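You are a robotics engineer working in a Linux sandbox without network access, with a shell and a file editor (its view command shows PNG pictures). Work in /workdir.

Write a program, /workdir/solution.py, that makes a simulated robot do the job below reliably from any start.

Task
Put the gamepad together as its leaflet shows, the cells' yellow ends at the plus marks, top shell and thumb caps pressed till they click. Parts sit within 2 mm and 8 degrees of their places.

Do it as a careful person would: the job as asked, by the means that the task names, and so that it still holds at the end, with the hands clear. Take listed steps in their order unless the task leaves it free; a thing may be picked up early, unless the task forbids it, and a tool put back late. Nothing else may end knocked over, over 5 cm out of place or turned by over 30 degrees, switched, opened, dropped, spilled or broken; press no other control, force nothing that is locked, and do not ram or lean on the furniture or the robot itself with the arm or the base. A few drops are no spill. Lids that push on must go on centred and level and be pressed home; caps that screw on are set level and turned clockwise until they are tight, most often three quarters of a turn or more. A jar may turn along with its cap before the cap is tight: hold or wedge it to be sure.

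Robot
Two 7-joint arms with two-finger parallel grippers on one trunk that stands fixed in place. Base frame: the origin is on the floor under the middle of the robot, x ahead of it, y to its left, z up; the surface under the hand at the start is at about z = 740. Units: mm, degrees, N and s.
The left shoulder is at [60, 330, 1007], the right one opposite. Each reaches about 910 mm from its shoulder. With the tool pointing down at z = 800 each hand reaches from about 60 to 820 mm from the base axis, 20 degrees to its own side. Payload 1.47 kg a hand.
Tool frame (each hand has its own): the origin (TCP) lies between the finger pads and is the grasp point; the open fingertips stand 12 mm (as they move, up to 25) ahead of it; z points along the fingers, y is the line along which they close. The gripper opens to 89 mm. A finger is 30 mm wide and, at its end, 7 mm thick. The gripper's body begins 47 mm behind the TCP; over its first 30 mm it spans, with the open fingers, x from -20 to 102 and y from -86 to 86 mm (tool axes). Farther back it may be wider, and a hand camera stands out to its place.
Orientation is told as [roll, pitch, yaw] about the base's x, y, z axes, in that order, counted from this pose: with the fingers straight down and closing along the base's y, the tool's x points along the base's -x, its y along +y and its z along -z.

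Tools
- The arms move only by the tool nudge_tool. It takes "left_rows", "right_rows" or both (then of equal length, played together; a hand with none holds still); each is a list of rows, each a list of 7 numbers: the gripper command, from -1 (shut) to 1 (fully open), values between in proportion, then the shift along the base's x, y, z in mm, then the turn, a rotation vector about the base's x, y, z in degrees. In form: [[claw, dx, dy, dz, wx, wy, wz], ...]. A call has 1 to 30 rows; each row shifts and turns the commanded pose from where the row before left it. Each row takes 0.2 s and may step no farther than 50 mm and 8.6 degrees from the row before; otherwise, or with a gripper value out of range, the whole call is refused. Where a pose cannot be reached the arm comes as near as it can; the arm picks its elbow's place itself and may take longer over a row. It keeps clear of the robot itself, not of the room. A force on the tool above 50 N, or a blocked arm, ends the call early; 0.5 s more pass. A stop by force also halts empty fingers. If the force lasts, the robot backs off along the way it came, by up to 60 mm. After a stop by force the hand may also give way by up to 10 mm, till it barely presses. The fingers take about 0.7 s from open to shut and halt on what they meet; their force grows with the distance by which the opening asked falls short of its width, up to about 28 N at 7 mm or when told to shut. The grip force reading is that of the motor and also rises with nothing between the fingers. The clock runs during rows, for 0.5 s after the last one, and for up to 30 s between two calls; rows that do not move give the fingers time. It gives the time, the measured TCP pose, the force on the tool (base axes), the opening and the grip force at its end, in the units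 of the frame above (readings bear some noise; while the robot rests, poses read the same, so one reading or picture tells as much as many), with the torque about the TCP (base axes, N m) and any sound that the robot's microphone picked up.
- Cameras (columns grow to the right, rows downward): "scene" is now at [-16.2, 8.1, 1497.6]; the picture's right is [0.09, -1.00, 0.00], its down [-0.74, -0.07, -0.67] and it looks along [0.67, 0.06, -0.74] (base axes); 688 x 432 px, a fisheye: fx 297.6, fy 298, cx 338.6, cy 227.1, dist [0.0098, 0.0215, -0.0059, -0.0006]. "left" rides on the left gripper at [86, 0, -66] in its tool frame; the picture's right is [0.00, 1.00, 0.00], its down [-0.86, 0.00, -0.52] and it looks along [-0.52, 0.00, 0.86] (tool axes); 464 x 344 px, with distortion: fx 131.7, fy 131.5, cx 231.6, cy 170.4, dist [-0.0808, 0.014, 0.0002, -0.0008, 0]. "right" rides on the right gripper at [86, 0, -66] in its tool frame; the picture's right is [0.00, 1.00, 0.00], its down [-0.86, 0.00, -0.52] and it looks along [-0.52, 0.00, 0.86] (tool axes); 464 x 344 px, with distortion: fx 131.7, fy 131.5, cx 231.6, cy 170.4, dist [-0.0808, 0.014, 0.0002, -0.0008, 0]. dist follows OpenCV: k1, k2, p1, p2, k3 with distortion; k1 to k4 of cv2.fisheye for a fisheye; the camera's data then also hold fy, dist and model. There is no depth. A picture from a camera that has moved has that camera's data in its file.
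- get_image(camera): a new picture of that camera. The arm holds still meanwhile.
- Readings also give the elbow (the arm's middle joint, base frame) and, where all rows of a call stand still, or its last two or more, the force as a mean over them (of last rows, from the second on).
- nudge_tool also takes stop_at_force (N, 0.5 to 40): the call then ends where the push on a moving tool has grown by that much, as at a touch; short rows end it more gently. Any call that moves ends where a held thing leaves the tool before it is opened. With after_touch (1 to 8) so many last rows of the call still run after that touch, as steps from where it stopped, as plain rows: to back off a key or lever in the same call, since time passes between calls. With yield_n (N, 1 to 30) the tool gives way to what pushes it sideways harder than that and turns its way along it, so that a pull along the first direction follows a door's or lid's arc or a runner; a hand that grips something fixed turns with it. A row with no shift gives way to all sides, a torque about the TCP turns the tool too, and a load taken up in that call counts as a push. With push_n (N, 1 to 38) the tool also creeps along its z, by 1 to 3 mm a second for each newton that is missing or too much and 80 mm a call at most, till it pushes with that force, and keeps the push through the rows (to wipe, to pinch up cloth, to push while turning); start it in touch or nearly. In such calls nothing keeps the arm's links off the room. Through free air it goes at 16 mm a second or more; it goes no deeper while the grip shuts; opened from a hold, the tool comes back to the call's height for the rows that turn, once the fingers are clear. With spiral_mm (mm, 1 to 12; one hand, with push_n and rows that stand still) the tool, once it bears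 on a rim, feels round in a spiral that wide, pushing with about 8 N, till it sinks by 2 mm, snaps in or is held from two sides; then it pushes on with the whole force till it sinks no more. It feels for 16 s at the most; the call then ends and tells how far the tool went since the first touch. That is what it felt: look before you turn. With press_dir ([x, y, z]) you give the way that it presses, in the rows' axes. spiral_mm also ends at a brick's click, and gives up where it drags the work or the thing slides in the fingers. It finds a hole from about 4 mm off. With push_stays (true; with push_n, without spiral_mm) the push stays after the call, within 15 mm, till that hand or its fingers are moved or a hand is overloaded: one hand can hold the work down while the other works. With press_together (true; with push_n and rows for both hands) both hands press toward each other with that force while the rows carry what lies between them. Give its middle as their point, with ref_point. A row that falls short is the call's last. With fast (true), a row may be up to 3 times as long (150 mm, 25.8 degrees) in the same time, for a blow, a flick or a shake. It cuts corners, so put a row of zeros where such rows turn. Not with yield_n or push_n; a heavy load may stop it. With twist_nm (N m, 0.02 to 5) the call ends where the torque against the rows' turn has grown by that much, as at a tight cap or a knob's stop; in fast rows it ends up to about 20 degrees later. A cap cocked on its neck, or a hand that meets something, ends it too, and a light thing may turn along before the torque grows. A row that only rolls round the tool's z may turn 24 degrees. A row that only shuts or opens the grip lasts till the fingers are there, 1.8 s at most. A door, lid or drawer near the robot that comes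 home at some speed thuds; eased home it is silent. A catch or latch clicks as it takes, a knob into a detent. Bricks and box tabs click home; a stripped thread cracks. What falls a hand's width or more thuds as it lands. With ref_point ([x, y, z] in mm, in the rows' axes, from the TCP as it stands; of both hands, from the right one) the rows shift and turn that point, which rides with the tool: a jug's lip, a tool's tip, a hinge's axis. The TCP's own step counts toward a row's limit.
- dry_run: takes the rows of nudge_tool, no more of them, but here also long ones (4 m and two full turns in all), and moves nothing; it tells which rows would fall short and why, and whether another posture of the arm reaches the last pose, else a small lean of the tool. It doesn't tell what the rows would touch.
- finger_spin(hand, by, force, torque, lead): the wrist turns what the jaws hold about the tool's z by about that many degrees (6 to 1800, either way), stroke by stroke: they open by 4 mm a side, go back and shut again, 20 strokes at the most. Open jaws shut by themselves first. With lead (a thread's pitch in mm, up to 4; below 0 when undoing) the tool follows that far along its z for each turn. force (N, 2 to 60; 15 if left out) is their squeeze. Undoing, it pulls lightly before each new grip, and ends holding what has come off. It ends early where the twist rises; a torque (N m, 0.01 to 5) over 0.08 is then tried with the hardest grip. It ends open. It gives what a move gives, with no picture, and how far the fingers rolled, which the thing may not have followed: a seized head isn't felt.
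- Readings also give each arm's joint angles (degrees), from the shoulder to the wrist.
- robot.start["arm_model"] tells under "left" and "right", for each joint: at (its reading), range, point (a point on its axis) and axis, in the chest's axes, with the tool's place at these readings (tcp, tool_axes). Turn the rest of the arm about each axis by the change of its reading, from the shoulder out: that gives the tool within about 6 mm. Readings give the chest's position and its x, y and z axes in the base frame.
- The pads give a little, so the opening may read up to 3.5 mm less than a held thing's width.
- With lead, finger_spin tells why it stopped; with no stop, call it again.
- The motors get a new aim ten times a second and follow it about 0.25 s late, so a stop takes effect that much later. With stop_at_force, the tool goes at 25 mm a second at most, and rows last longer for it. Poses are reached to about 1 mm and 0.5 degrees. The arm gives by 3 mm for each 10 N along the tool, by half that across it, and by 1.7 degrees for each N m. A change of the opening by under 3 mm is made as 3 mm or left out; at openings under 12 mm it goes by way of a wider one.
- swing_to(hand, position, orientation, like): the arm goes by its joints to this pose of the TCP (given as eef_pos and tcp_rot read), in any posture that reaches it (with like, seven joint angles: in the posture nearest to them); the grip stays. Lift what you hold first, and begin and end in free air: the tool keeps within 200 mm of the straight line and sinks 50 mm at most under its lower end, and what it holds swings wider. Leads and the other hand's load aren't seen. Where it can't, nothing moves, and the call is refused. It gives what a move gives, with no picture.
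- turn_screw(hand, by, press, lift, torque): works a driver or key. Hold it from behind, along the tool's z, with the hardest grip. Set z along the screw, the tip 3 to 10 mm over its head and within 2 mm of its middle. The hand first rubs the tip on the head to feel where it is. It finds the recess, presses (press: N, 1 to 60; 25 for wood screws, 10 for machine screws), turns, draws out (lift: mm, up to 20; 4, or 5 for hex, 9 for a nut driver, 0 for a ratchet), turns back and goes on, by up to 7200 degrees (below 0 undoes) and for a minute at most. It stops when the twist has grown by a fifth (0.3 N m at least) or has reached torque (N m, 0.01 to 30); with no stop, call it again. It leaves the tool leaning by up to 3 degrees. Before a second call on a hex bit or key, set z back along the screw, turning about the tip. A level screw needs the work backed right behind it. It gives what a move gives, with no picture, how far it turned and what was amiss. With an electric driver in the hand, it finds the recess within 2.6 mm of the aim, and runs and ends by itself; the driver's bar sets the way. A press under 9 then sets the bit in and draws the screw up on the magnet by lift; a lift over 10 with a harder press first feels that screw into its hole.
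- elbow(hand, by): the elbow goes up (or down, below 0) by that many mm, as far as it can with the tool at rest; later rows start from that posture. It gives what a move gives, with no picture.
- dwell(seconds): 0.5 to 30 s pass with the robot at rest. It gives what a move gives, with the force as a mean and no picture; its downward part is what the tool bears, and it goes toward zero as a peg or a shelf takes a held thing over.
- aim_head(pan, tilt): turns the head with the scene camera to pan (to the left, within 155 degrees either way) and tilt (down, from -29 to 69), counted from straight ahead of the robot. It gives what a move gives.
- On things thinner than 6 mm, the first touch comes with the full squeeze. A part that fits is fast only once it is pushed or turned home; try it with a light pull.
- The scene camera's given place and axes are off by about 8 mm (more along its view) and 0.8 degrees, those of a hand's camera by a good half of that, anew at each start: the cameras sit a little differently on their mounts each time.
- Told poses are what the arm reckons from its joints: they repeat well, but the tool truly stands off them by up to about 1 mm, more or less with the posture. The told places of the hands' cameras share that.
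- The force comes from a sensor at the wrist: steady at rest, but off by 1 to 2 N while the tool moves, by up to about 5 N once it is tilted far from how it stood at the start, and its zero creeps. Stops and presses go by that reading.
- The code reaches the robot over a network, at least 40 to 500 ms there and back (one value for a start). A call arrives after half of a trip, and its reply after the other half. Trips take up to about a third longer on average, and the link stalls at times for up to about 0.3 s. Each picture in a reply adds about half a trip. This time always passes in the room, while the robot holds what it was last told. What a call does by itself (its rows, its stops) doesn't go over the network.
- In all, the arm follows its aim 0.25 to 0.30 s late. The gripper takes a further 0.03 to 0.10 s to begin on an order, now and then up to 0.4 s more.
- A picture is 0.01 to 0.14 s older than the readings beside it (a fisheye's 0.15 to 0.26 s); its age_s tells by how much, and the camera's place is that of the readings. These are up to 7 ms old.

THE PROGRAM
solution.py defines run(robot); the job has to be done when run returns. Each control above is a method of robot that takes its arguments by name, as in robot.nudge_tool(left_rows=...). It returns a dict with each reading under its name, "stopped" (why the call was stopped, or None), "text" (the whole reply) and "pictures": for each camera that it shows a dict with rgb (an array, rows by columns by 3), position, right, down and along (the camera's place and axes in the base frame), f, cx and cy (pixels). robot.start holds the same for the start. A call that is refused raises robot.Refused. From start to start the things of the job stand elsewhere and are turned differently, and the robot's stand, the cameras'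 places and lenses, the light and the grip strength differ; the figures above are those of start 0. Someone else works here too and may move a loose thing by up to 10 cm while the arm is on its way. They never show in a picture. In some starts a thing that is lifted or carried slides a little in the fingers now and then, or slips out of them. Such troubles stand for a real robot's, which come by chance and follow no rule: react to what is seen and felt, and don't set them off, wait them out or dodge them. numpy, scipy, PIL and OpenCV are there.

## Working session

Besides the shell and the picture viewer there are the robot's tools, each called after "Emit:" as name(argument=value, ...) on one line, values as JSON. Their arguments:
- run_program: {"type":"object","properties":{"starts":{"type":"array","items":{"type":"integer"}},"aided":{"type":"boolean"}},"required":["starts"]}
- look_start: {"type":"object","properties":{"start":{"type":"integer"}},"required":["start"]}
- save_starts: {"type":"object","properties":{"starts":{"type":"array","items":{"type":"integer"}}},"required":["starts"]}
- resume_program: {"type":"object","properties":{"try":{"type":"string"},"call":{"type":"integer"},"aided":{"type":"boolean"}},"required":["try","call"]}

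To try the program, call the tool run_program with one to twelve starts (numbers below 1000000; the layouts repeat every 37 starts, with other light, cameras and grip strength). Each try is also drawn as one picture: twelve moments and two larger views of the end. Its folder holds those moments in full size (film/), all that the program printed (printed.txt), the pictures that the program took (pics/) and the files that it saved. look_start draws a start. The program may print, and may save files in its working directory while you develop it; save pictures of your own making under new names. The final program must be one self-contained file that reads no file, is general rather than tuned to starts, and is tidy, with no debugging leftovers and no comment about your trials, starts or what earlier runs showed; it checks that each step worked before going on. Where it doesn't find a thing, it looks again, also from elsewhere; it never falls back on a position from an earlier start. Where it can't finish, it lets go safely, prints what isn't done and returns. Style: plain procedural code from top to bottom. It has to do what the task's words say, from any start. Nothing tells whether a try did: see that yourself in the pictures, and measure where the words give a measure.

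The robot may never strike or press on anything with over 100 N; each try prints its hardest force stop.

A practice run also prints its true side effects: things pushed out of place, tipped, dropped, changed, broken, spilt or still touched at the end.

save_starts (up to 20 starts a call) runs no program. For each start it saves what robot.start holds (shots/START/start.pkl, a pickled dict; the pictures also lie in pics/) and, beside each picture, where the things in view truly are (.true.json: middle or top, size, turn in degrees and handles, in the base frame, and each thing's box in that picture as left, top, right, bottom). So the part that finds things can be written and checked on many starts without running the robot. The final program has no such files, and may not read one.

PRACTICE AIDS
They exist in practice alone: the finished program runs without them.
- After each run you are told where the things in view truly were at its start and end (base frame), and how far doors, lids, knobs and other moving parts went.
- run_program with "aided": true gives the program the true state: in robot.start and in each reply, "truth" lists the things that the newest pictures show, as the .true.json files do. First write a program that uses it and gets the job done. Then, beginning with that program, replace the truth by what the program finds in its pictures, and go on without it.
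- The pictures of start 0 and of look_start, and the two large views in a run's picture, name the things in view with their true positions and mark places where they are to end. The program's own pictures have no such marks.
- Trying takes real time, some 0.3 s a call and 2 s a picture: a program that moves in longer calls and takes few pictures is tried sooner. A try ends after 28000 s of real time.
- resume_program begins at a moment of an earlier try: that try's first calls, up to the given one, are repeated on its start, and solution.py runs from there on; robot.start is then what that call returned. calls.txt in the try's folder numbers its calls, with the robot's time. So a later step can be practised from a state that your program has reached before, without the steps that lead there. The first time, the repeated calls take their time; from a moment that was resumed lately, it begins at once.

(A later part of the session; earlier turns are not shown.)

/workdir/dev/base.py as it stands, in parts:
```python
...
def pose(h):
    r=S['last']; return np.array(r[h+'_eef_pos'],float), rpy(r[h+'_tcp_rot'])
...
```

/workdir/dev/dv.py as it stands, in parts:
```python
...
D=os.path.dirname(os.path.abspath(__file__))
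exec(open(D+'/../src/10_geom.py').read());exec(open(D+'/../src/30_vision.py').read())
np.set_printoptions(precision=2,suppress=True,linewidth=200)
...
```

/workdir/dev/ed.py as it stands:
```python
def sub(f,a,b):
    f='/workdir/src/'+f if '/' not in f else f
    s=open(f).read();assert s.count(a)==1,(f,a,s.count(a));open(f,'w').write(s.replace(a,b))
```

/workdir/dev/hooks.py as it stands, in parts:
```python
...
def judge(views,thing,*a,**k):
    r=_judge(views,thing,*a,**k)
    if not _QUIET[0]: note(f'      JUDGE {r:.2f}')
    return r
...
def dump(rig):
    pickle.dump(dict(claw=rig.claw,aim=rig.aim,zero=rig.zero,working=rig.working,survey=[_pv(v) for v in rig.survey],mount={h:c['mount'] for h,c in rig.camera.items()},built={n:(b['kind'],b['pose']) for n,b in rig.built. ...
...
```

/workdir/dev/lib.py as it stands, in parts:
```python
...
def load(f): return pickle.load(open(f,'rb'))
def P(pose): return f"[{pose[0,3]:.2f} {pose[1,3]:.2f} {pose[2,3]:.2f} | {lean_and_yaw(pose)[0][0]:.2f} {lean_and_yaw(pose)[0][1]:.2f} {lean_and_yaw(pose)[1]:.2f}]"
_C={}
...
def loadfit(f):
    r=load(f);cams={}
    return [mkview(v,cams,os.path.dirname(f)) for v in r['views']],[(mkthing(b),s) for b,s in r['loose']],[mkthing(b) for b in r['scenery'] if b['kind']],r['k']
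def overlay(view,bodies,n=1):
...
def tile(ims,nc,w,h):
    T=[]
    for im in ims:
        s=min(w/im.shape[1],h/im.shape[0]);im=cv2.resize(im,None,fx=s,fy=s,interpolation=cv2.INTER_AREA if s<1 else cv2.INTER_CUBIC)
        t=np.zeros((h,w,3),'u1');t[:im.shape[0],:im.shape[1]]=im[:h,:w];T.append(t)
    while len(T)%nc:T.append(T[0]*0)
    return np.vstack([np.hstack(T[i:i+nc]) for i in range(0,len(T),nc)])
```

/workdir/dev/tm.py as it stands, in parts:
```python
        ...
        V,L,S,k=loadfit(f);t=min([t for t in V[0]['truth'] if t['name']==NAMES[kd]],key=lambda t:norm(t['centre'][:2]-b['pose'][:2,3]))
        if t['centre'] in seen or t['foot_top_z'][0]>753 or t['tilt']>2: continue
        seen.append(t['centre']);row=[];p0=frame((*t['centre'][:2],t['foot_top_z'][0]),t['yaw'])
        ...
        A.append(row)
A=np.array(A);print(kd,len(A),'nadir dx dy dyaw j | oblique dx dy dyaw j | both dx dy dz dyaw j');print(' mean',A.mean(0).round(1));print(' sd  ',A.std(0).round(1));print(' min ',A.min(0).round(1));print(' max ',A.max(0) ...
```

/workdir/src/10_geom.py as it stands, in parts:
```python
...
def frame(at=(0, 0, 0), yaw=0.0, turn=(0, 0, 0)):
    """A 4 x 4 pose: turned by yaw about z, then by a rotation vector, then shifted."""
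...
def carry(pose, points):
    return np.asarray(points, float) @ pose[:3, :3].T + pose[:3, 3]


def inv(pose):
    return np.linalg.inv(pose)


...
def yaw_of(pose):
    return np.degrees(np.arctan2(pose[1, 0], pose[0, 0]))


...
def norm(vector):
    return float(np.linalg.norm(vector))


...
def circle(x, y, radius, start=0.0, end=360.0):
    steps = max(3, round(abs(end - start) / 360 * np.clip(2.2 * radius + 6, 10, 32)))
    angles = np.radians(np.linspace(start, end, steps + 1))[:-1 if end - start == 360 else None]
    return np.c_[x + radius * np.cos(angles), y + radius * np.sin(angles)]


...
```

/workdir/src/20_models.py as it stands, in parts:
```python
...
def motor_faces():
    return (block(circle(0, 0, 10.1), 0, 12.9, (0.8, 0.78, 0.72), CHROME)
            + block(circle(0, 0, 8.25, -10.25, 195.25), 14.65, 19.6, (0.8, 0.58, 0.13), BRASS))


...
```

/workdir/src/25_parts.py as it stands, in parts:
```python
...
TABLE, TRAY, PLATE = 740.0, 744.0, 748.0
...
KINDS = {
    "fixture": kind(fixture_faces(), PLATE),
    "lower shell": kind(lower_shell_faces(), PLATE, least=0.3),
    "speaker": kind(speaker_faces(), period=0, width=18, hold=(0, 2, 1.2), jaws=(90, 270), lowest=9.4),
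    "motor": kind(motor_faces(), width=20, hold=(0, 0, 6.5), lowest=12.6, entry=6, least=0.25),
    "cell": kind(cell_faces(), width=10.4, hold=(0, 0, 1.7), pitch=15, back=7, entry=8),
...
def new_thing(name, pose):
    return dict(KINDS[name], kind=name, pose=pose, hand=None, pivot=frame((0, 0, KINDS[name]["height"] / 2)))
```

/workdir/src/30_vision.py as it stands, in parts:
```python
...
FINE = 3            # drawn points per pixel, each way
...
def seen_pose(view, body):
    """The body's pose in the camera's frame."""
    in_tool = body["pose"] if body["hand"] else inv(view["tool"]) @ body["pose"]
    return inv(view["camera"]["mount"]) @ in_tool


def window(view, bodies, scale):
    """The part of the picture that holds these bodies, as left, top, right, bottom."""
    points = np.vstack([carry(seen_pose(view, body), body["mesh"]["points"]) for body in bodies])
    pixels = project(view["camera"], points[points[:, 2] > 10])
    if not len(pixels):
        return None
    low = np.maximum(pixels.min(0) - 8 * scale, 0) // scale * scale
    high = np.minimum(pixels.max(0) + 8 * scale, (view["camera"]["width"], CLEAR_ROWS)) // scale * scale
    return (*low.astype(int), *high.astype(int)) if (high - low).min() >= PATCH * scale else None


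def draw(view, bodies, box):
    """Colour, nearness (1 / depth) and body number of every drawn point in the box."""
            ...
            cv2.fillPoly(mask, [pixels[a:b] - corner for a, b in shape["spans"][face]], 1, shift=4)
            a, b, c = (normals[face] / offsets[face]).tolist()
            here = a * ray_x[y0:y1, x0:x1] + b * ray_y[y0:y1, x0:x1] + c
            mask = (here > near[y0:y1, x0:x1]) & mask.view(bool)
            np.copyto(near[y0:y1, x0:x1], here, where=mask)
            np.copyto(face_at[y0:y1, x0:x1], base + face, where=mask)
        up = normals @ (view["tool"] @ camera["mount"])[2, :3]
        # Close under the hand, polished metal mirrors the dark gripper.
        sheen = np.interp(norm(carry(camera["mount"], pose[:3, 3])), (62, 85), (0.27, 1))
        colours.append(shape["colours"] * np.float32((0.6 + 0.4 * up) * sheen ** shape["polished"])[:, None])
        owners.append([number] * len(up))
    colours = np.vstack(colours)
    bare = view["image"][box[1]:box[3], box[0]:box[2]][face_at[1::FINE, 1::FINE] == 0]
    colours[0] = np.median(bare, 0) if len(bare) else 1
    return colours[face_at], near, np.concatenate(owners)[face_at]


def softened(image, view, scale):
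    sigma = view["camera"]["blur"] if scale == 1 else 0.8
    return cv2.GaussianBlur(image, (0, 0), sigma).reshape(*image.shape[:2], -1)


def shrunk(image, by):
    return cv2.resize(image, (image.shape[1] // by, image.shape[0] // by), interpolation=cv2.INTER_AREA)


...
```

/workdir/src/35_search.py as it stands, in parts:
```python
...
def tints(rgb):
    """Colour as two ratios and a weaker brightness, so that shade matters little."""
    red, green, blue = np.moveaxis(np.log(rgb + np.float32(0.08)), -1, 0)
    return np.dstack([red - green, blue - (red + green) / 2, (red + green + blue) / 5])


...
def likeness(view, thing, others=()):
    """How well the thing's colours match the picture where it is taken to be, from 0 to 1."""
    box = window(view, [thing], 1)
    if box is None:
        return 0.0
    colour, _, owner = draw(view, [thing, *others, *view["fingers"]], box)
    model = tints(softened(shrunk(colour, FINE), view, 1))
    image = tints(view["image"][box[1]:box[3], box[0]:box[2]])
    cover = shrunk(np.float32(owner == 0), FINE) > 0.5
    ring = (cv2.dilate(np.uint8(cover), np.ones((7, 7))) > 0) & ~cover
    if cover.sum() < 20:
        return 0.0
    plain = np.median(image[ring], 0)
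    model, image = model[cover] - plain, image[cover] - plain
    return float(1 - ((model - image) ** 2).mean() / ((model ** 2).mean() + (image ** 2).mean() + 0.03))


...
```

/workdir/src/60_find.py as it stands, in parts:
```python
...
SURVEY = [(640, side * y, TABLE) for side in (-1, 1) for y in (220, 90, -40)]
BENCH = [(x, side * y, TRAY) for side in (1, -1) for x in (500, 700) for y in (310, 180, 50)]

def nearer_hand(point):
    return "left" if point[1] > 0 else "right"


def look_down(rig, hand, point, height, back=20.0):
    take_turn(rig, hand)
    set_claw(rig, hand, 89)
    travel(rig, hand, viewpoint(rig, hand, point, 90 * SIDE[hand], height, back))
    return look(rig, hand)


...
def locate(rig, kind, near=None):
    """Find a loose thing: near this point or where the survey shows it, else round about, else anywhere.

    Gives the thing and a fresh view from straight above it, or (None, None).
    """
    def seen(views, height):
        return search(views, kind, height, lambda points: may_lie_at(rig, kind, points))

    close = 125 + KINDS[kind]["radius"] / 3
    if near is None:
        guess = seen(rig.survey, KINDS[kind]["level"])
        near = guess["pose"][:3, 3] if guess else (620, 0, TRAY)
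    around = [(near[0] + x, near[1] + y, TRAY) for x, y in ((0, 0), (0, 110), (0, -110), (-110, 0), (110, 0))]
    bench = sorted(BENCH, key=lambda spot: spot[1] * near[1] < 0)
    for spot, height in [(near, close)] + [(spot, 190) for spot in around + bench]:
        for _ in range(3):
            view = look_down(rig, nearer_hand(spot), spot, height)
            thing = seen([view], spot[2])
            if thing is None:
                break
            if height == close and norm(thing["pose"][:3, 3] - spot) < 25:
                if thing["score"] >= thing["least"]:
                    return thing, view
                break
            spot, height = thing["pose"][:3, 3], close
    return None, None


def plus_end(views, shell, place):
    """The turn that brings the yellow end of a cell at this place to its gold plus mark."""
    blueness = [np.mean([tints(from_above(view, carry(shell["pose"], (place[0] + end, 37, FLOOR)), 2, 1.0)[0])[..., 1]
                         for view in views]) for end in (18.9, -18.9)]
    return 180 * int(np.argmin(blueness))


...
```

```bash
cd /workdir/dev && export OMP_NUM_THREADS=1 OPENBLAS_NUM_THREADS=1 && python3 - <<'E'
from ed import sub
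sub('20_models.py','circle(0, 0, 8.25, -10.25, 195.25)','circle(0, 0, 8.25, -12.75, 192.75)')
sub('60_find.py','BENCH = [(x, side * y, TRAY) for','BENCH = [(x, side * y) for')
s=open('/workdir/src/60_find.py').read()
a=s.index('    close = 125');b=s.index('def plus_end')
s=s[:a]+'''    radius, usual = KINDS[kind]["radius"], KINDS[kind]["level"]
    if near is None:
        guess = seen(rig.survey, usual)
        near = guess["pose"][:3, 3] if guess else (620, 0, usual)
    around = [(near[0] + x, near[1] + y) for x, y in ((0, 0), (0, 110), (0, -110), (-110, 0), (110, 0))]
    bench = sorted(BENCH, key=lambda spot: spot[1] * near[1] < 0)
    for spot, close in [(near, True)] + [((*spot, usual), False) for spot in around + bench]:
        for _ in range(3):
            view = look_down(rig, nearer_hand(spot), spot, (120 if close else 180) + 0.7 * radius, 12 + radius / 3)
            thing = seen([view], spot[2])
            if thing is None:
                break
            if close and norm(thing["pose"][:3, 3] - spot) < 25:
                if thing["score"] >= thing["least"]:
                    return thing, view
                break
            spot, close = thing["pose"][:3, 3], True
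    return None, None


'''+s[b:]
open('/workdir/src/60_find.py','w').write(s)
sub('60_find.py','def look_down(rig, hand, point, height, back=20.0):','def look_down(rig, hand, point, height, back):')
E
python3 tm.py motor 020 024_start54 024_start62 & (for k in speaker cell "thumb cap"; do python3 tm.py "$k" 020; done); wait;  (for k in board "top shell" "menu strip"; do python3 tm.py "$k" 020; done) & (for k in "direction pad" "button pad"; do python3 tm.py "$k" 020; done); wait
```

```text
speaker 6 nadir dx dy dyaw j | oblique dx dy dyaw j | both dx dy dz dyaw j
 mean [-0.3 -0.1  0.   1.6  0.5 -0.1  0.   1.2 -0.4 -0.1  0.9  0.   1.3]
 sd   [0.5 0.3 0.  0.  0.5 0.4 0.  0.3 0.6 0.3 0.6 0.  0.2]
 min  [-1.1 -0.6  0.   1.6 -0.4 -0.9  0.   0.7 -1.3 -0.6  0.2  0.   0.8]
 max  [0.3 0.4 0.  1.7 1.1 0.3 0.  1.5 0.2 0.4 2.  0.  1.5]
motor 17 nadir dx dy dyaw j | oblique dx dy dyaw j | both dx dy dz dyaw j
 mean [ 0.4 -0.1  0.   2.1  1.3  0.1 -1.7  2.1  0.7  0.  -1.9  0.3  2. ]
 sd   [0.4 0.4 3.9 0.4 2.9 0.5 1.8 0.9 0.4 0.4 2.1 2.7 0.7]
 min  [-0.3 -0.8 -8.3  1.2 -1.5 -0.5 -4.1  0.4 -0.1 -0.7 -6.3 -5.5  0.5]
 max  [1.4 0.6 3.7 2.7 9.2 1.6 2.7 2.8 1.5 0.7 0.2 3.2 2.7]
cell 13 nadir dx dy dyaw j | oblique dx dy dyaw j | both dx dy dz dyaw j
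 mean [0.5 0.2 0.1 1.8 0.8 0.1 0.3 0.8 0.5 0.2 0.2 0.2 1.1]
 sd   [0.5 0.2 0.4 0.1 0.4 0.5 0.7 0.3 0.6 0.2 0.8 0.4 0.2]
 min  [-0.2 -0.2 -0.8  1.5  0.5 -0.8 -1.   0.1 -0.4 -0.3 -1.7 -0.7  0.6]
 max  [1.8 0.6 0.5 1.9 1.8 0.8 1.4 1.2 1.8 0.5 2.3 0.7 1.3]
thumb cap 10 nadir dx dy dyaw j | oblique dx dy dyaw j | both dx dy dz dyaw j
 mean [ 0.1  0.1  0.   2.1  0.3 -0.1  0.   1.3  0.1  0.   0.2  0.   1.6]
 sd   [0.8 0.5 0.  0.  0.8 0.6 0.  0.2 0.8 0.5 0.4 0.  0.1]
 min  [-0.9 -0.8  0.   2.  -0.8 -1.4  0.   1.  -1.  -1.  -0.5  0.   1.5]
 max  [1.3 0.6 0.  2.1 1.8 1.  0.  1.5 1.2 0.7 0.6 0.  1.7]
direction pad 6 nadir dx dy dyaw j | oblique dx dy dyaw j | both dx dy dz dyaw j
 mean [ 0.1 -0.1  0.3  1.9  0.9  0.1  0.3  0.7 -0.1 -0.1  1.5  0.1  0.8]
 sd   [0.1 0.5 0.3 0.1 0.4 0.5 0.4 0.2 0.1 0.5 0.4 0.4 0.2]
 min  [-0.  -0.6 -0.2  1.8  0.4 -0.5 -0.4  0.4 -0.3 -0.6  0.9 -0.5  0.5]
 max  [0.4 0.8 0.6 2.  1.6 1.  0.9 1.2 0.2 0.8 2.  0.7 1.3]
board 6 nadir dx dy dyaw j | oblique dx dy dyaw j | both dx dy dz dyaw j
 mean [ 0.6 -0.3 -0.1  1.9  0.5 -0.  -0.2  2.9  0.6 -0.2 -0.2 -0.1  2.7]
 sd   [0.5 0.4 0.3 0.4 0.6 0.4 0.4 0.3 0.6 0.4 0.4 0.3 0.3]
 min  [-0.1 -0.6 -0.4  1.3 -0.2 -0.5 -0.7  2.4 -0.1 -0.5 -0.9 -0.5  2.3]
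 max  [1.2 0.3 0.5 2.4 1.6 0.8 0.5 3.2 1.4 0.5 0.4 0.4 3.1]
button pad 6 nadir dx dy dyaw j | oblique dx dy dyaw j | both dx dy dz dyaw j
 mean [ 0.1 -0.2  0.4  1.4  0.7 -0.1 -0.1  0.5 -0.1 -0.2  1.3  0.4  0.8]
 sd   [0.4 0.6 0.4 0.1 0.5 0.9 0.9 0.1 0.4 0.6 0.9 0.4 0.1]
 min  [-0.6 -1.  -0.3  1.3 -0.  -1.1 -1.5  0.4 -0.9 -1.   0.4 -0.5  0.7]
 max  [0.3 0.7 0.8 1.5 1.3 1.7 0.9 0.6 0.2 0.8 2.8 0.9 0.9]
top shell 6 nadir dx dy dyaw j | oblique dx dy dyaw j | both dx dy dz dyaw j
 mean [ 0.2 -0.3 -0.   1.9  0.1  0.2  0.1  1.7  0.2 -0.   0.6  0.   1.7]
 sd   [0.2 0.5 0.3 0.1 0.5 0.5 0.4 0.1 0.4 0.4 0.2 0.4 0.1]
 min  [-0.2 -1.2 -0.5  1.8 -0.6 -0.8 -0.6  1.5 -0.3 -1.   0.3 -0.6  1.6]
 max  [0.5 0.4 0.6 2.  0.7 0.6 0.8 1.9 0.7 0.3 1.  0.6 1.9]
menu strip 6 nadir dx dy dyaw j | oblique dx dy dyaw j | both dx dy dz dyaw j
 mean [ 0.3 -0.4  0.2  1.8  0.9 -0.3 -0.2  1.   0.2 -0.4  1.5  0.1  1.1]
 sd   [0.6 0.5 0.2 0.1 0.7 0.6 0.5 0.2 0.6 0.5 0.3 0.2 0.2]
 min  [-0.3 -0.7 -0.1  1.7  0.3 -0.8 -1.2  0.7 -0.4 -0.8  1.1 -0.1  0.8]
 max  [1.6 0.6 0.5 1.9 2.3 1.  0.4 1.2 1.5 0.8 2.  0.6 1.3]
```

```bash
cd /workdir/dev && export OMP_NUM_THREADS=1 OPENBLAS_NUM_THREADS=1 && cat > vm.py <<'E'
from lib import *
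import lib
ims=[];D=[]
for run in sorted(glob.glob('/workdir/runs/024_start[56][42]')+glob.glob('/workdir/runs/020*')+glob.glob('/workdir/runs/011*')):
    lib._C.clear();seen=[]
    for f in sorted(glob.glob(run+'/fit*.pkl')):
        r=load(f);b,sp=r['loose'][0]
        if b['kind']!='motor' or b['hand'] or len(r['views'])!=2 or sp[2]==1 or sp[3]: continue
        V,L,S,k=loadfit(f);t=min([t for t in V[0]['truth'] if 'motor' in t['name']],key=lambda t:norm(t['centre'][:2]-b['pose'][:2,3]))
        if t['centre'] in seen or t['foot_top_z'][0]>746: continue
        seen.append(t['centre']);p0=frame((*t['centre'][:2],744),t['yaw']);D.append((f,p0))
        for i in (0,1):
            th=new_thing('motor',p0.copy());judge(V[i:i+1],th,(3,3,0,0,0,8));e=inv(p0)@th['pose']
            if (norm(e[:3,3])>2.5 or abs(yaw_of(e))>5) and len(ims)<30:
                box=window(V[i],[th],1);col,_,_=draw(V[i],[th]+V[i]['fingers'],box)
                ims+=overlay(V[i],[th])+[(255*np.clip(col/1.25,0,1)**.65).astype('u1')[::-1,::-1,::-1].copy()];print(f[-21:],i,P(e))
pickle.dump(D,open('motors.pkl','wb'))
cv2.imwrite('a.png',tile(ims,6,170,170))
E
python3 vm.py
```

```text
Traceback (most recent call last):
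  File "/workdir/dev/vm.py", line 18, in <module>
    cv2.imwrite('a.png',tile(ims,6,170,170))
                        ~~~~^^^^^^^^^^^^^^^
  File "/workdir/dev/lib.py", line 34, in tile
    return np.vstack([np.hstack(T[i:i+nc]) for i in range(0,len(T),nc)])
           ~~~~~~~~~^^^^^^^^^^^^^^^^^^^^^^^^^^^^^^^^^^^^^^^^^^^^^^^^^^^^
ValueError: need at least one array to concatenate
```

View /workdir/dev/a.png

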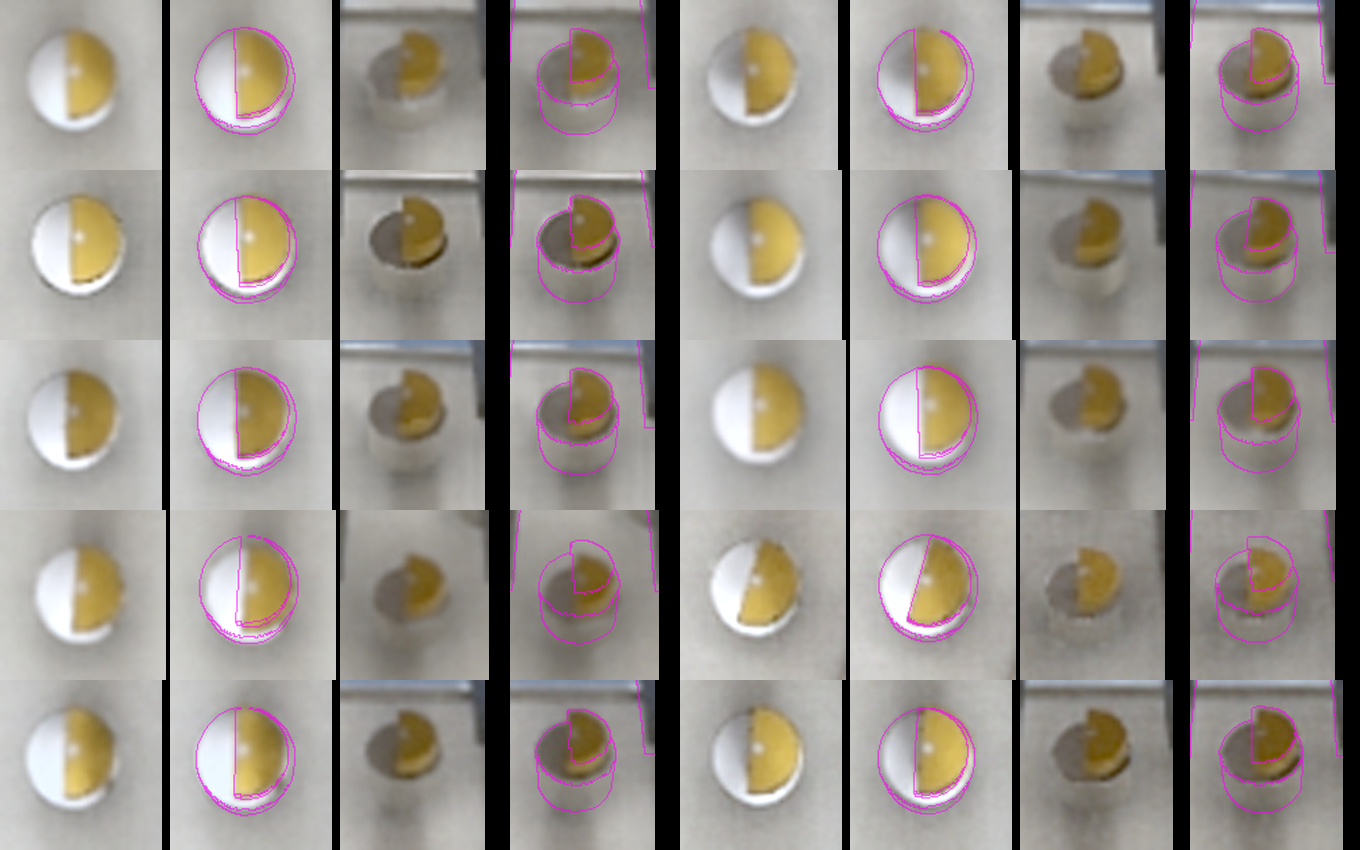

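```bash
cd /workdir/dev && export OMP_NUM_THREADS=1 OPENBLAS_NUM_THREADS=1 && python3 - <<'E'
from ed import sub
sub('30_vision.py','''def window(view''','''def openness(view, body):
    """1 for a body in the open, 0 for one close under the hand."""
    return float(np.interp(norm(carry(view["camera"]["mount"], seen_pose(view, body)[:3, 3])), (65, 85), (0, 1)))


def window(view''')
sub('30_vision.py','''        sheen = np.interp(norm(carry(camera["mount"], pose[:3, 3])), (62, 85), (0.27, 1))
''','''        sheen = 0.27 + 0.73 * openness(view, body)
''')
sub('35_search.py','''    model = tints(softened(shrunk(colour, FINE), view, 1))''','''    shade = 0.55 + 0.45 * openness(view, thing)
    colour[owner == 0] *= shade
    model = tints(softened(shrunk(colour, FINE), view, 1))''')
sub('/workdir/dev/tm.py',"t['foot_top_z'][0]>753","t['foot_top_z'][0]>KINDS[kd]['level']+2")
sub('/workdir/dev/tm.py',"print(' mean',A.mean(0).round(1));print(' sd  ',A.std(0).round(1));","print(' mean',A.mean(0).round(1));")
sub('/workdir/dev/tm.py',"print(' max ',A.max(0).round(1))","")
E
(for k in motor speaker cell "thumb cap" "stick module"; do python3 tm.py "$k" 020; done) &  (for k in board "top shell" "menu strip" "direction pad" "button pad"; do python3 tm.py "$k" 020; done); wait
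```

```text
board 6 nadir dx dy dyaw j | oblique dx dy dyaw j | both dx dy dz dyaw j
 mean [ 0.6 -0.3 -0.1  1.9  0.5 -0.  -0.2  3.4  0.6 -0.2 -0.2 -0.1  3.3]
 min  [-0.1 -0.6 -0.4  1.3 -0.2 -0.5 -0.7  2.4 -0.1 -0.5 -0.9 -0.5  2.3]
motor 12 nadir dx dy dyaw j | oblique dx dy dyaw j | both dx dy dz dyaw j
 mean [ 0.5 -0.   1.6  2.1  0.1  0.1 -2.   1.9  0.6  0.  -0.9  1.4  1.8]
 min  [-0.  -0.8 -1.8  1.2 -1.5 -0.5 -4.1  0.2 -0.1 -0.7 -3.7 -2.   0.6]
speaker 6 nadir dx dy dyaw j | oblique dx dy dyaw j | both dx dy dz dyaw j
 mean [-0.3 -0.1  0.   1.6  0.5 -0.1  0.   1.4 -0.4 -0.1  0.9  0.   1.5]
 min  [-1.1 -0.6  0.   1.6 -0.4 -0.9  0.   1.1 -1.3 -0.6  0.2  0.   1.3]
top shell 6 nadir dx dy dyaw j | oblique dx dy dyaw j | both dx dy dz dyaw j
 mean [ 0.2 -0.3 -0.   1.9  0.1  0.2  0.1  1.5  0.2 -0.   0.6  0.   1.6]
 min  [-0.2 -1.2 -0.5  1.8 -0.6 -0.8 -0.6  1.3 -0.3 -1.   0.3 -0.6  1.4]
menu strip 6 nadir dx dy dyaw j | oblique dx dy dyaw j | both dx dy dz dyaw j
 mean [ 0.3 -0.4  0.2  1.8  0.9 -0.3 -0.2  1.3  0.2 -0.4  1.5  0.1  1.5]
 min  [-0.3 -0.7 -0.1  1.7  0.3 -0.8 -1.2  1.  -0.4 -0.8  1.1 -0.1  1.3]
cell 12 nadir dx dy dyaw j | oblique dx dy dyaw j | both dx dy dz dyaw j
 mean [0.6 0.2 0.1 1.8 0.8 0.1 0.3 1.  0.6 0.2 0.  0.2 1.4]
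 min  [-0.2 -0.2 -0.8  1.7  0.5 -0.8 -1.   0.2 -0.3 -0.3 -1.7 -0.7  0.9]
direction pad 6 nadir dx dy dyaw j | oblique dx dy dyaw j | both dx dy dz dyaw j
 mean [ 0.1 -0.1  0.3  1.9  0.9  0.1  0.3  1.3 -0.1 -0.1  1.5  0.1  1.5]
 min  [-0.  -0.6 -0.2  1.8  0.4 -0.5 -0.4  0.9 -0.3 -0.6  0.9 -0.5  1.2]
thumb cap 10 nadir dx dy dyaw j | oblique dx dy dyaw j | both dx dy dz dyaw j
 mean [ 0.1  0.1  0.   2.1  0.3 -0.1  0.   1.5  0.1  0.   0.2  0.   1.8]
 min  [-0.9 -0.8  0.   2.  -0.8 -1.4  0.   1.1 -1.  -1.  -0.5  0.   1.6]
button pad 6 nadir dx dy dyaw j | oblique dx dy dyaw j | both dx dy dz dyaw j
 mean [ 0.1 -0.2  0.4  1.4  0.7 -0.1 -0.1  0.6 -0.1 -0.2  1.3  0.4  1. ]
 min  [-0.6 -1.  -0.3  1.3 -0.  -1.1 -1.5  0.5 -0.9 -1.   0.4 -0.5  1. ]
stick module 12 nadir dx dy dyaw j | oblique dx dy dyaw j | both dx dy dz dyaw j
 mean [ 0.2  0.1  0.3  1.4  1.2 -0.1 -0.3  1.5 -0.1  0.1  1.8  0.2  1.5]
 min  [-0.7 -0.6 -0.5  1.2  0.3 -0.9 -1.3  1.3 -1.3 -0.6  1.  -0.6  1.3]
```

```bash
cd /workdir && ls && wc -l src/*.py dev/*.py && cat src/70_job.py
```

```text
__pycache__
build.py
dev
pics
runs
shots
solution.py
src
start0
   128 src/10_geom.py
   138 src/20_models.py
    65 src/25_parts.py
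   211 src/30_vision.py
   106 src/35_search.py
   157 src/40_motion.py
    90 src/50_sight.py
    84 src/60_find.py
   231 src/70_job.py
    43 dev/aided.py
    20 dev/ba.py
    48 dev/ba2.py
    48 dev/base.py
    31 dev/cam.py
    30 dev/capa.py
    20 dev/capb.py
    37 dev/capx.py
    21 dev/crops.py
    41 dev/dv.py
     3 dev/ed.py
    29 dev/exp1.py
    53 dev/hooks.py
    17 dev/inhand.py
    34 dev/lib.py
   106 dev/models_v.py
    16 dev/mos.py
    17 dev/res.py
    12 dev/sh2.py
    70 dev/shape.py
    10 dev/show.py
    19 dev/sm.py
    13 dev/spk.py
    11 dev/stats.py
    24 dev/stats2.py
    10 dev/t1.py
    27 dev/t2.py
    14 dev/t3.py
    12 dev/t4.py
    19 dev/t5.py
    14 dev/t6.py
     9 dev/t7.py
    19 dev/ti.py
     9 dev/ti2.py
    18 dev/tm.py
    30 dev/topx.py
    21 dev/tp.py
    20 dev/ts.py
     7 dev/ts2.py
    20 dev/ts3.py
    20 dev/ts4.py
     7 dev/ts5.py
    11 dev/vf.py
    17 dev/vk.py
    11 dev/vk2.py
    18 dev/vm.py
  2316 total


# ---------------------------------------------------------------- taking and placing a part

def hold_pose(part, jaws, slide=0.0, roll=0.0, pitch=0.0):
    """The hand's pose in the part's frame. A leaning hand has one fingertip higher than the other."""
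    tips = tip_corners(part["width"])
    hold = (frame(np.add(part["hold"], (slide, 0, 0)), jaws)
            @ frame((-part["back"], 0, 0), turn=(roll, pitch + part["pitch"], 0))
            @ frame((0, 0, tip_drop(part["width"]))))
    lower, higher = np.sort(carry(hold, tips)[:, 2].reshape(-1, 2).min(0))
    return shifted(hold, z=part["hold"][2] - higher + min(higher - lower, part["give"]))


def plan_grasp(hand, part, seat):
    """The least leaning hold that the arm reaches, where the part lies and at its seat."""
    lying, tips = level(part["pose"]), tip_corners(part["width"])
    spins = range(0, 360, part["period"] or 360)
    turns = sorted(((spin, jaws) for spin in spins for jaws in part["jaws"]), key=lambda turn: sum(
        twist(hand, pose @ hold_pose(part, turn[1])) ** 2 for pose in (lying @ frame(yaw=turn[0]), seat)))
    leans = sorted(((slide, roll, pitch) for slide in part["slides"] for roll in range(-14, 15)
                    for pitch in range(-24, 25, 4)), key=lambda lean: np.abs(lean) @ (0.1, 1, 0.3))
    for lean in leans:
        for spin, jaws in turns[:2]:
            hold = hold_pose(part, jaws, *lean)
            grasp = lying @ frame(yaw=spin) @ hold
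            if (carry(grasp, tips)[:, 2].min() > TABLE + 0.5 and reachable(hand, grasp)
                    and reachable(hand, shifted(seat @ hold, z=20))):
                part["pose"] = part["pose"] @ frame(yaw=spin)
                return hold
    return None


def holding(rig, hand, part):
    return abs(opening(rig, hand) - part["width"]) < 4 + part["width"] / 20


def tips_height(pose, part):
    return carry(pose, tip_corners(part["width"]))[:, 2].min()


def measure(rig, views, part):
    """Fit a lying part to two views, which tell its height too. Tells whether both show it."""
    judge(views, part, (3, 3, 4, 0, 0, 8))
    ground = min((TABLE, TRAY, part["level"]), key=lambda z: abs(part["pose"][2, 3] - 0.4 - z))
    if abs(part["pose"][2, 3] - 0.4 - ground) < 2.5:
        part["pose"][2, 3] = ground
    judge(views, part, (2, 2, 0.2, 0, 0, 8), scales=(1,))
    return all(judge([view], dict(part), (0.5, 0.5, 0, 0, 0, 0), scales=(1,)) > 0.6 for view in views)


def pick(rig, part, view, seat):
    """Look at the part once more from where the hand comes down, and lift it. Tells whether it is held."""
    hand = view["hand"]
    if not part["period"]:
        part["pose"] = frame(part["pose"][:3, 3], yaw_of(seat))
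    hold = plan_grasp(hand, part, seat)
    if hold is None:
        return False
    grasp = level(part["pose"]) @ hold
    set_claw(rig, hand, part["width"] * 1.1 + 9)
    travel(rig, hand, shifted(grasp, z=part["pose"][2, 3] + part["height"] + 10 - tips_height(grasp, part)))
    if not measure(rig, [view, look(rig, hand)], part):
        return False
    grasp, top = level(part["pose"]) @ hold, part["pose"][2, 3] + part["height"]
    move(rig, hand, shifted(grasp, z=top + 4 - tips_height(grasp, part)), step=6, stop_at_force=5)
    if move(rig, hand, grasp, step=4, stop_at_force=5) and tips_height(hand_pose(rig, hand), part) > top - 5:
        return False
    grip(rig, hand, 0)
    if not holding(rig, hand, part):
        return False
    part["pose"], part["hand"] = inv(hand_pose(rig, hand)) @ part["pose"], hand
    part["pose"][1, 3] = inv(hold)[1, 3]
    part["pivot"] = inv(part["pose"]) @ frame((0, 0, 3 - tip_drop(part["width"])))
    move(rig, hand, shifted(grasp, z=12), step=6)
    return holding(rig, hand, part)


def carry_over(rig, hand, part, pose, height):
    """Bring the held part to this height over this pose. Tells whether it is still held."""
    hanging = -min(carry(part["pose"], part["mesh"]["points"])[:, 2].min(), -26)
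    travel(rig, hand, shifted(pose @ inv(part["pose"]), z=height), hanging + 3, 22)
    return holding(rig, hand, part)


def release(rig, hand, part):
    """Open the fingers a little and draw them out upward."""
    if part["hand"]:
        part["pose"], part["hand"] = hand_pose(rig, hand) @ part["pose"], None
        part["pivot"] = frame((0, 0, part["height"] / 2))
    grip(rig, hand, opening(rig, hand) + 5)
    move(rig, hand, shifted(rig.aim[hand], z=28), step=10)


def put_down(rig, hand, part, pose):
    if carry_over(rig, hand, part, pose, 10):
        move(rig, hand, shifted(rig.aim[hand], z=-12), step=1, stop_at_force=3)


def next_offset(missed, play):
    """The likeliest place of the seat, given the offsets at which the part didn't go in."""
    spots = np.mgrid[-4:4:33j, -4:4:33j].reshape(2, -1).T * play
    chance = np.exp(-(spots ** 2).sum(1) / (5 * play ** 2))
    for miss in missed:
        chance *= 1 - 0.9 * np.exp(-((spots - miss) ** 2).sum(1) / play ** 2)
    return spots[chance.argmax()]


def insert(rig, hand, part, host, place):
    """Lower the part into its seat. Where it bears on a rim instead, lift it and try a little aside."""
    for doubt in (1, 3):
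        if not carry_over(rig, hand, part, host["pose"] @ place, part["entry"] + 8):
            return False
        views = [look(rig, hand)]
        follow(rig, views, rig.built.get("top shell", host), [part])
        judge(views, part, doubt * np.array([0.4, 0.3, 0.7, 1, 1.5, 2]), scenery(rig, part))
        target, missed = host["pose"] @ place @ inv(part["pose"]), []
        tips = tips_height(inv(host["pose"]) @ target, part)
        above, lowest = part["entry"], max(part["lowest"] - tips, -1.5) if part["lowest"] else -1.5
        for _ in range(round(7 / part["play"])):
            aside = shifted(target, *next_offset(missed, part["play"]))
            start = max(above, lowest) + 2.5
            move(rig, hand, rise(rig, hand, target[2, 3] + start), shifted(aside, z=start), step=4)
            move(rig, hand, shifted(aside, z=lowest), step=0.7 + above / 25, stop_at_force=3)
            *miss, above = hand_pose(rig, hand)[:3, 3] - target[:3, 3]
            note("   TOUCH", np.round(miss, 1), round(above, 1), round(lowest, 1))
            if not holding(rig, hand, part):
                return False
            if above < max(part["proud"], lowest + 1):
                return True
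            missed.append(miss)
    return False


def inspect(rig, hand, part, seat):
    """Look at the part from two sides. Tells whether it lies at its seat."""
    views = [look(rig, hand)]
    yaw = lean_and_yaw(rig.aim[hand])[1]
    travel(rig, hand, viewpoint(rig, hand, seat[:3, 3], yaw, 125 + part["radius"] / 3, 10))
    views.append(look(rig, hand))
    part["pose"] = seat.copy()
    there = judge(views, part, (2, 2, 1, 2, 2, 4), scenery(rig, part)) > 0.6
    error = inv(seat) @ part["pose"]
    return there and norm(carry(error, part["pivot"][:3, 3])[:2]) < 4.5 and abs(yaw_of(error)) < 7


def press_home(rig, hand, part, seat):
    """Feel with the shut fingertips whether the part is down, and press it down if it isn't.

    The arm yields outward under load, so each push leans inward. Strokes to the sides free a caught edge.
    """
    spot = frame(carry(seat, (*part["hold"][:2], part["height"] + tip_drop(0))), 90 * SIDE[hand])
    force = part["snap"] or 5
    set_claw(rig, hand, 0)
    travel(rig, hand, shifted(spot, z=8))
    if not move(rig, hand, shifted(spot, z=-4), step=0.9, stop_at_force=3):
        return False
    outward = np.radians(bearing(hand, spot[:3, 3]))
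    for turn in (None, 180, 90, 270, 0, 135, 225, 45, 315):
        note("   PROBE", round(hand_pose(rig, hand)[2, 3] - spot[2, 3], 1))
        if rig.clicked if part["snap"] else hand_pose(rig, hand)[2, 3] - spot[2, 3] < 1.4:
            return True
        lean = -0.13 * force * np.array([np.cos(outward), np.sin(outward)])
        stroke = np.zeros(2) if turn is None else (1.2 + force / 10) * np.array(
            [np.cos(outward + np.radians(turn)), np.sin(outward + np.radians(turn))])
        push(rig, hand, force, [lean / 5] * 5 + [stroke / 4] * 4 + [-stroke / 4] * 2)
        move(rig, hand, shifted(spot, z=hand_pose(rig, hand)[2, 3] - spot[2, 3] + 3), step=2)
        move(rig, hand, shifted(spot, z=-4), step=0.9, stop_at_force=3)
    return rig.clicked and bool(part["snap"])


def measure_stick(rig, stick):
    """See through the top shell's hole where the stick stands in its socket."""
    hand, middle = rig.working, carry(stick["pose"], (0, 0, stick["height"]))
    views = [look_down(rig, hand, middle, 100, back) for back in (0, 25)]
    follow(rig, views, rig.built["top shell"])
    fit(views, [(stick, (0.7, 0.7, 0, 0, 0, 0))], scenery(rig, stick), scales=(1,))


def put_in(rig, kind, host, place):
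    """Fetch a part of this kind and seat it, anew if need be. Gives the part, or None."""
    near, home, rig.clicked = None, None, False
    for _ in range(6):
        if host["kind"] == "stick module":
            measure_stick(rig, host)
        part, view = locate(rig, kind, near)
        if part is None:
            break
        hand, lying = view["hand"], part["pose"]
        lifted = pick(rig, part, view, host["pose"] @ place)
        if part["hand"] and home is None:
            home = level(shifted(hand_pose(rig, hand) @ part["pose"], z=-12))
        seated = lifted and insert(rig, hand, part, host, place)
        note("   SEATED", lifted, seated, hand)
        if lifted and not seated and holding(rig, hand, part):
            put_down(rig, hand, part, home)
        release(rig, hand, part)
        seat = host["pose"] @ place
        if seated and inspect(rig, hand, part, seat) and press_home(rig, hand, part, seat):
            move(rig, hand, shifted(rig.aim[hand], z=15), step=8)
            part["pose"] = seat
            return part
        near = seat[:3, 3] if seated else (*part["pose"][:2, 3], lying[2, 3])
    return None


# ---------------------------------------------------------------- the job

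def new_rig(robot):
    """All that the program knows: the last reading, each hand's aim, claw and camera, and what is built."""
    rig = SimpleNamespace(robot=robot, reading=robot.start, aim={}, camera={}, built={}, survey=[], working=None,
                          claw=dict.fromkeys(SIDE, 1.0), zero=dict.fromkeys(SIDE, 0.0), clicked=False)
    for hand in SIDE:
        picture = robot.start["pictures"][hand]
        rig.aim[hand] = hand_pose(rig, hand)
        rig.camera[hand] = new_camera(picture, inv(rig.aim[hand]) @ camera_pose(picture))
    return rig


def run(robot):
    rig = new_rig(robot)
    views = set_up(rig)
    for name, kind, host, place in STEPS if views else ():
        yaw = plus_end(views, rig.built[host], place) if kind == "cell" else 0
        part = put_in(rig, kind, rig.built[host], frame(place, yaw))
        if part is None:
            break
        rig.built[name] = part
    park(rig, rig.working)
    missing = [name for name, *_ in STEPS if name not in rig.built]
    print("Not put in: " + ", ".join(missing) if missing else "The gamepad is together.")
```

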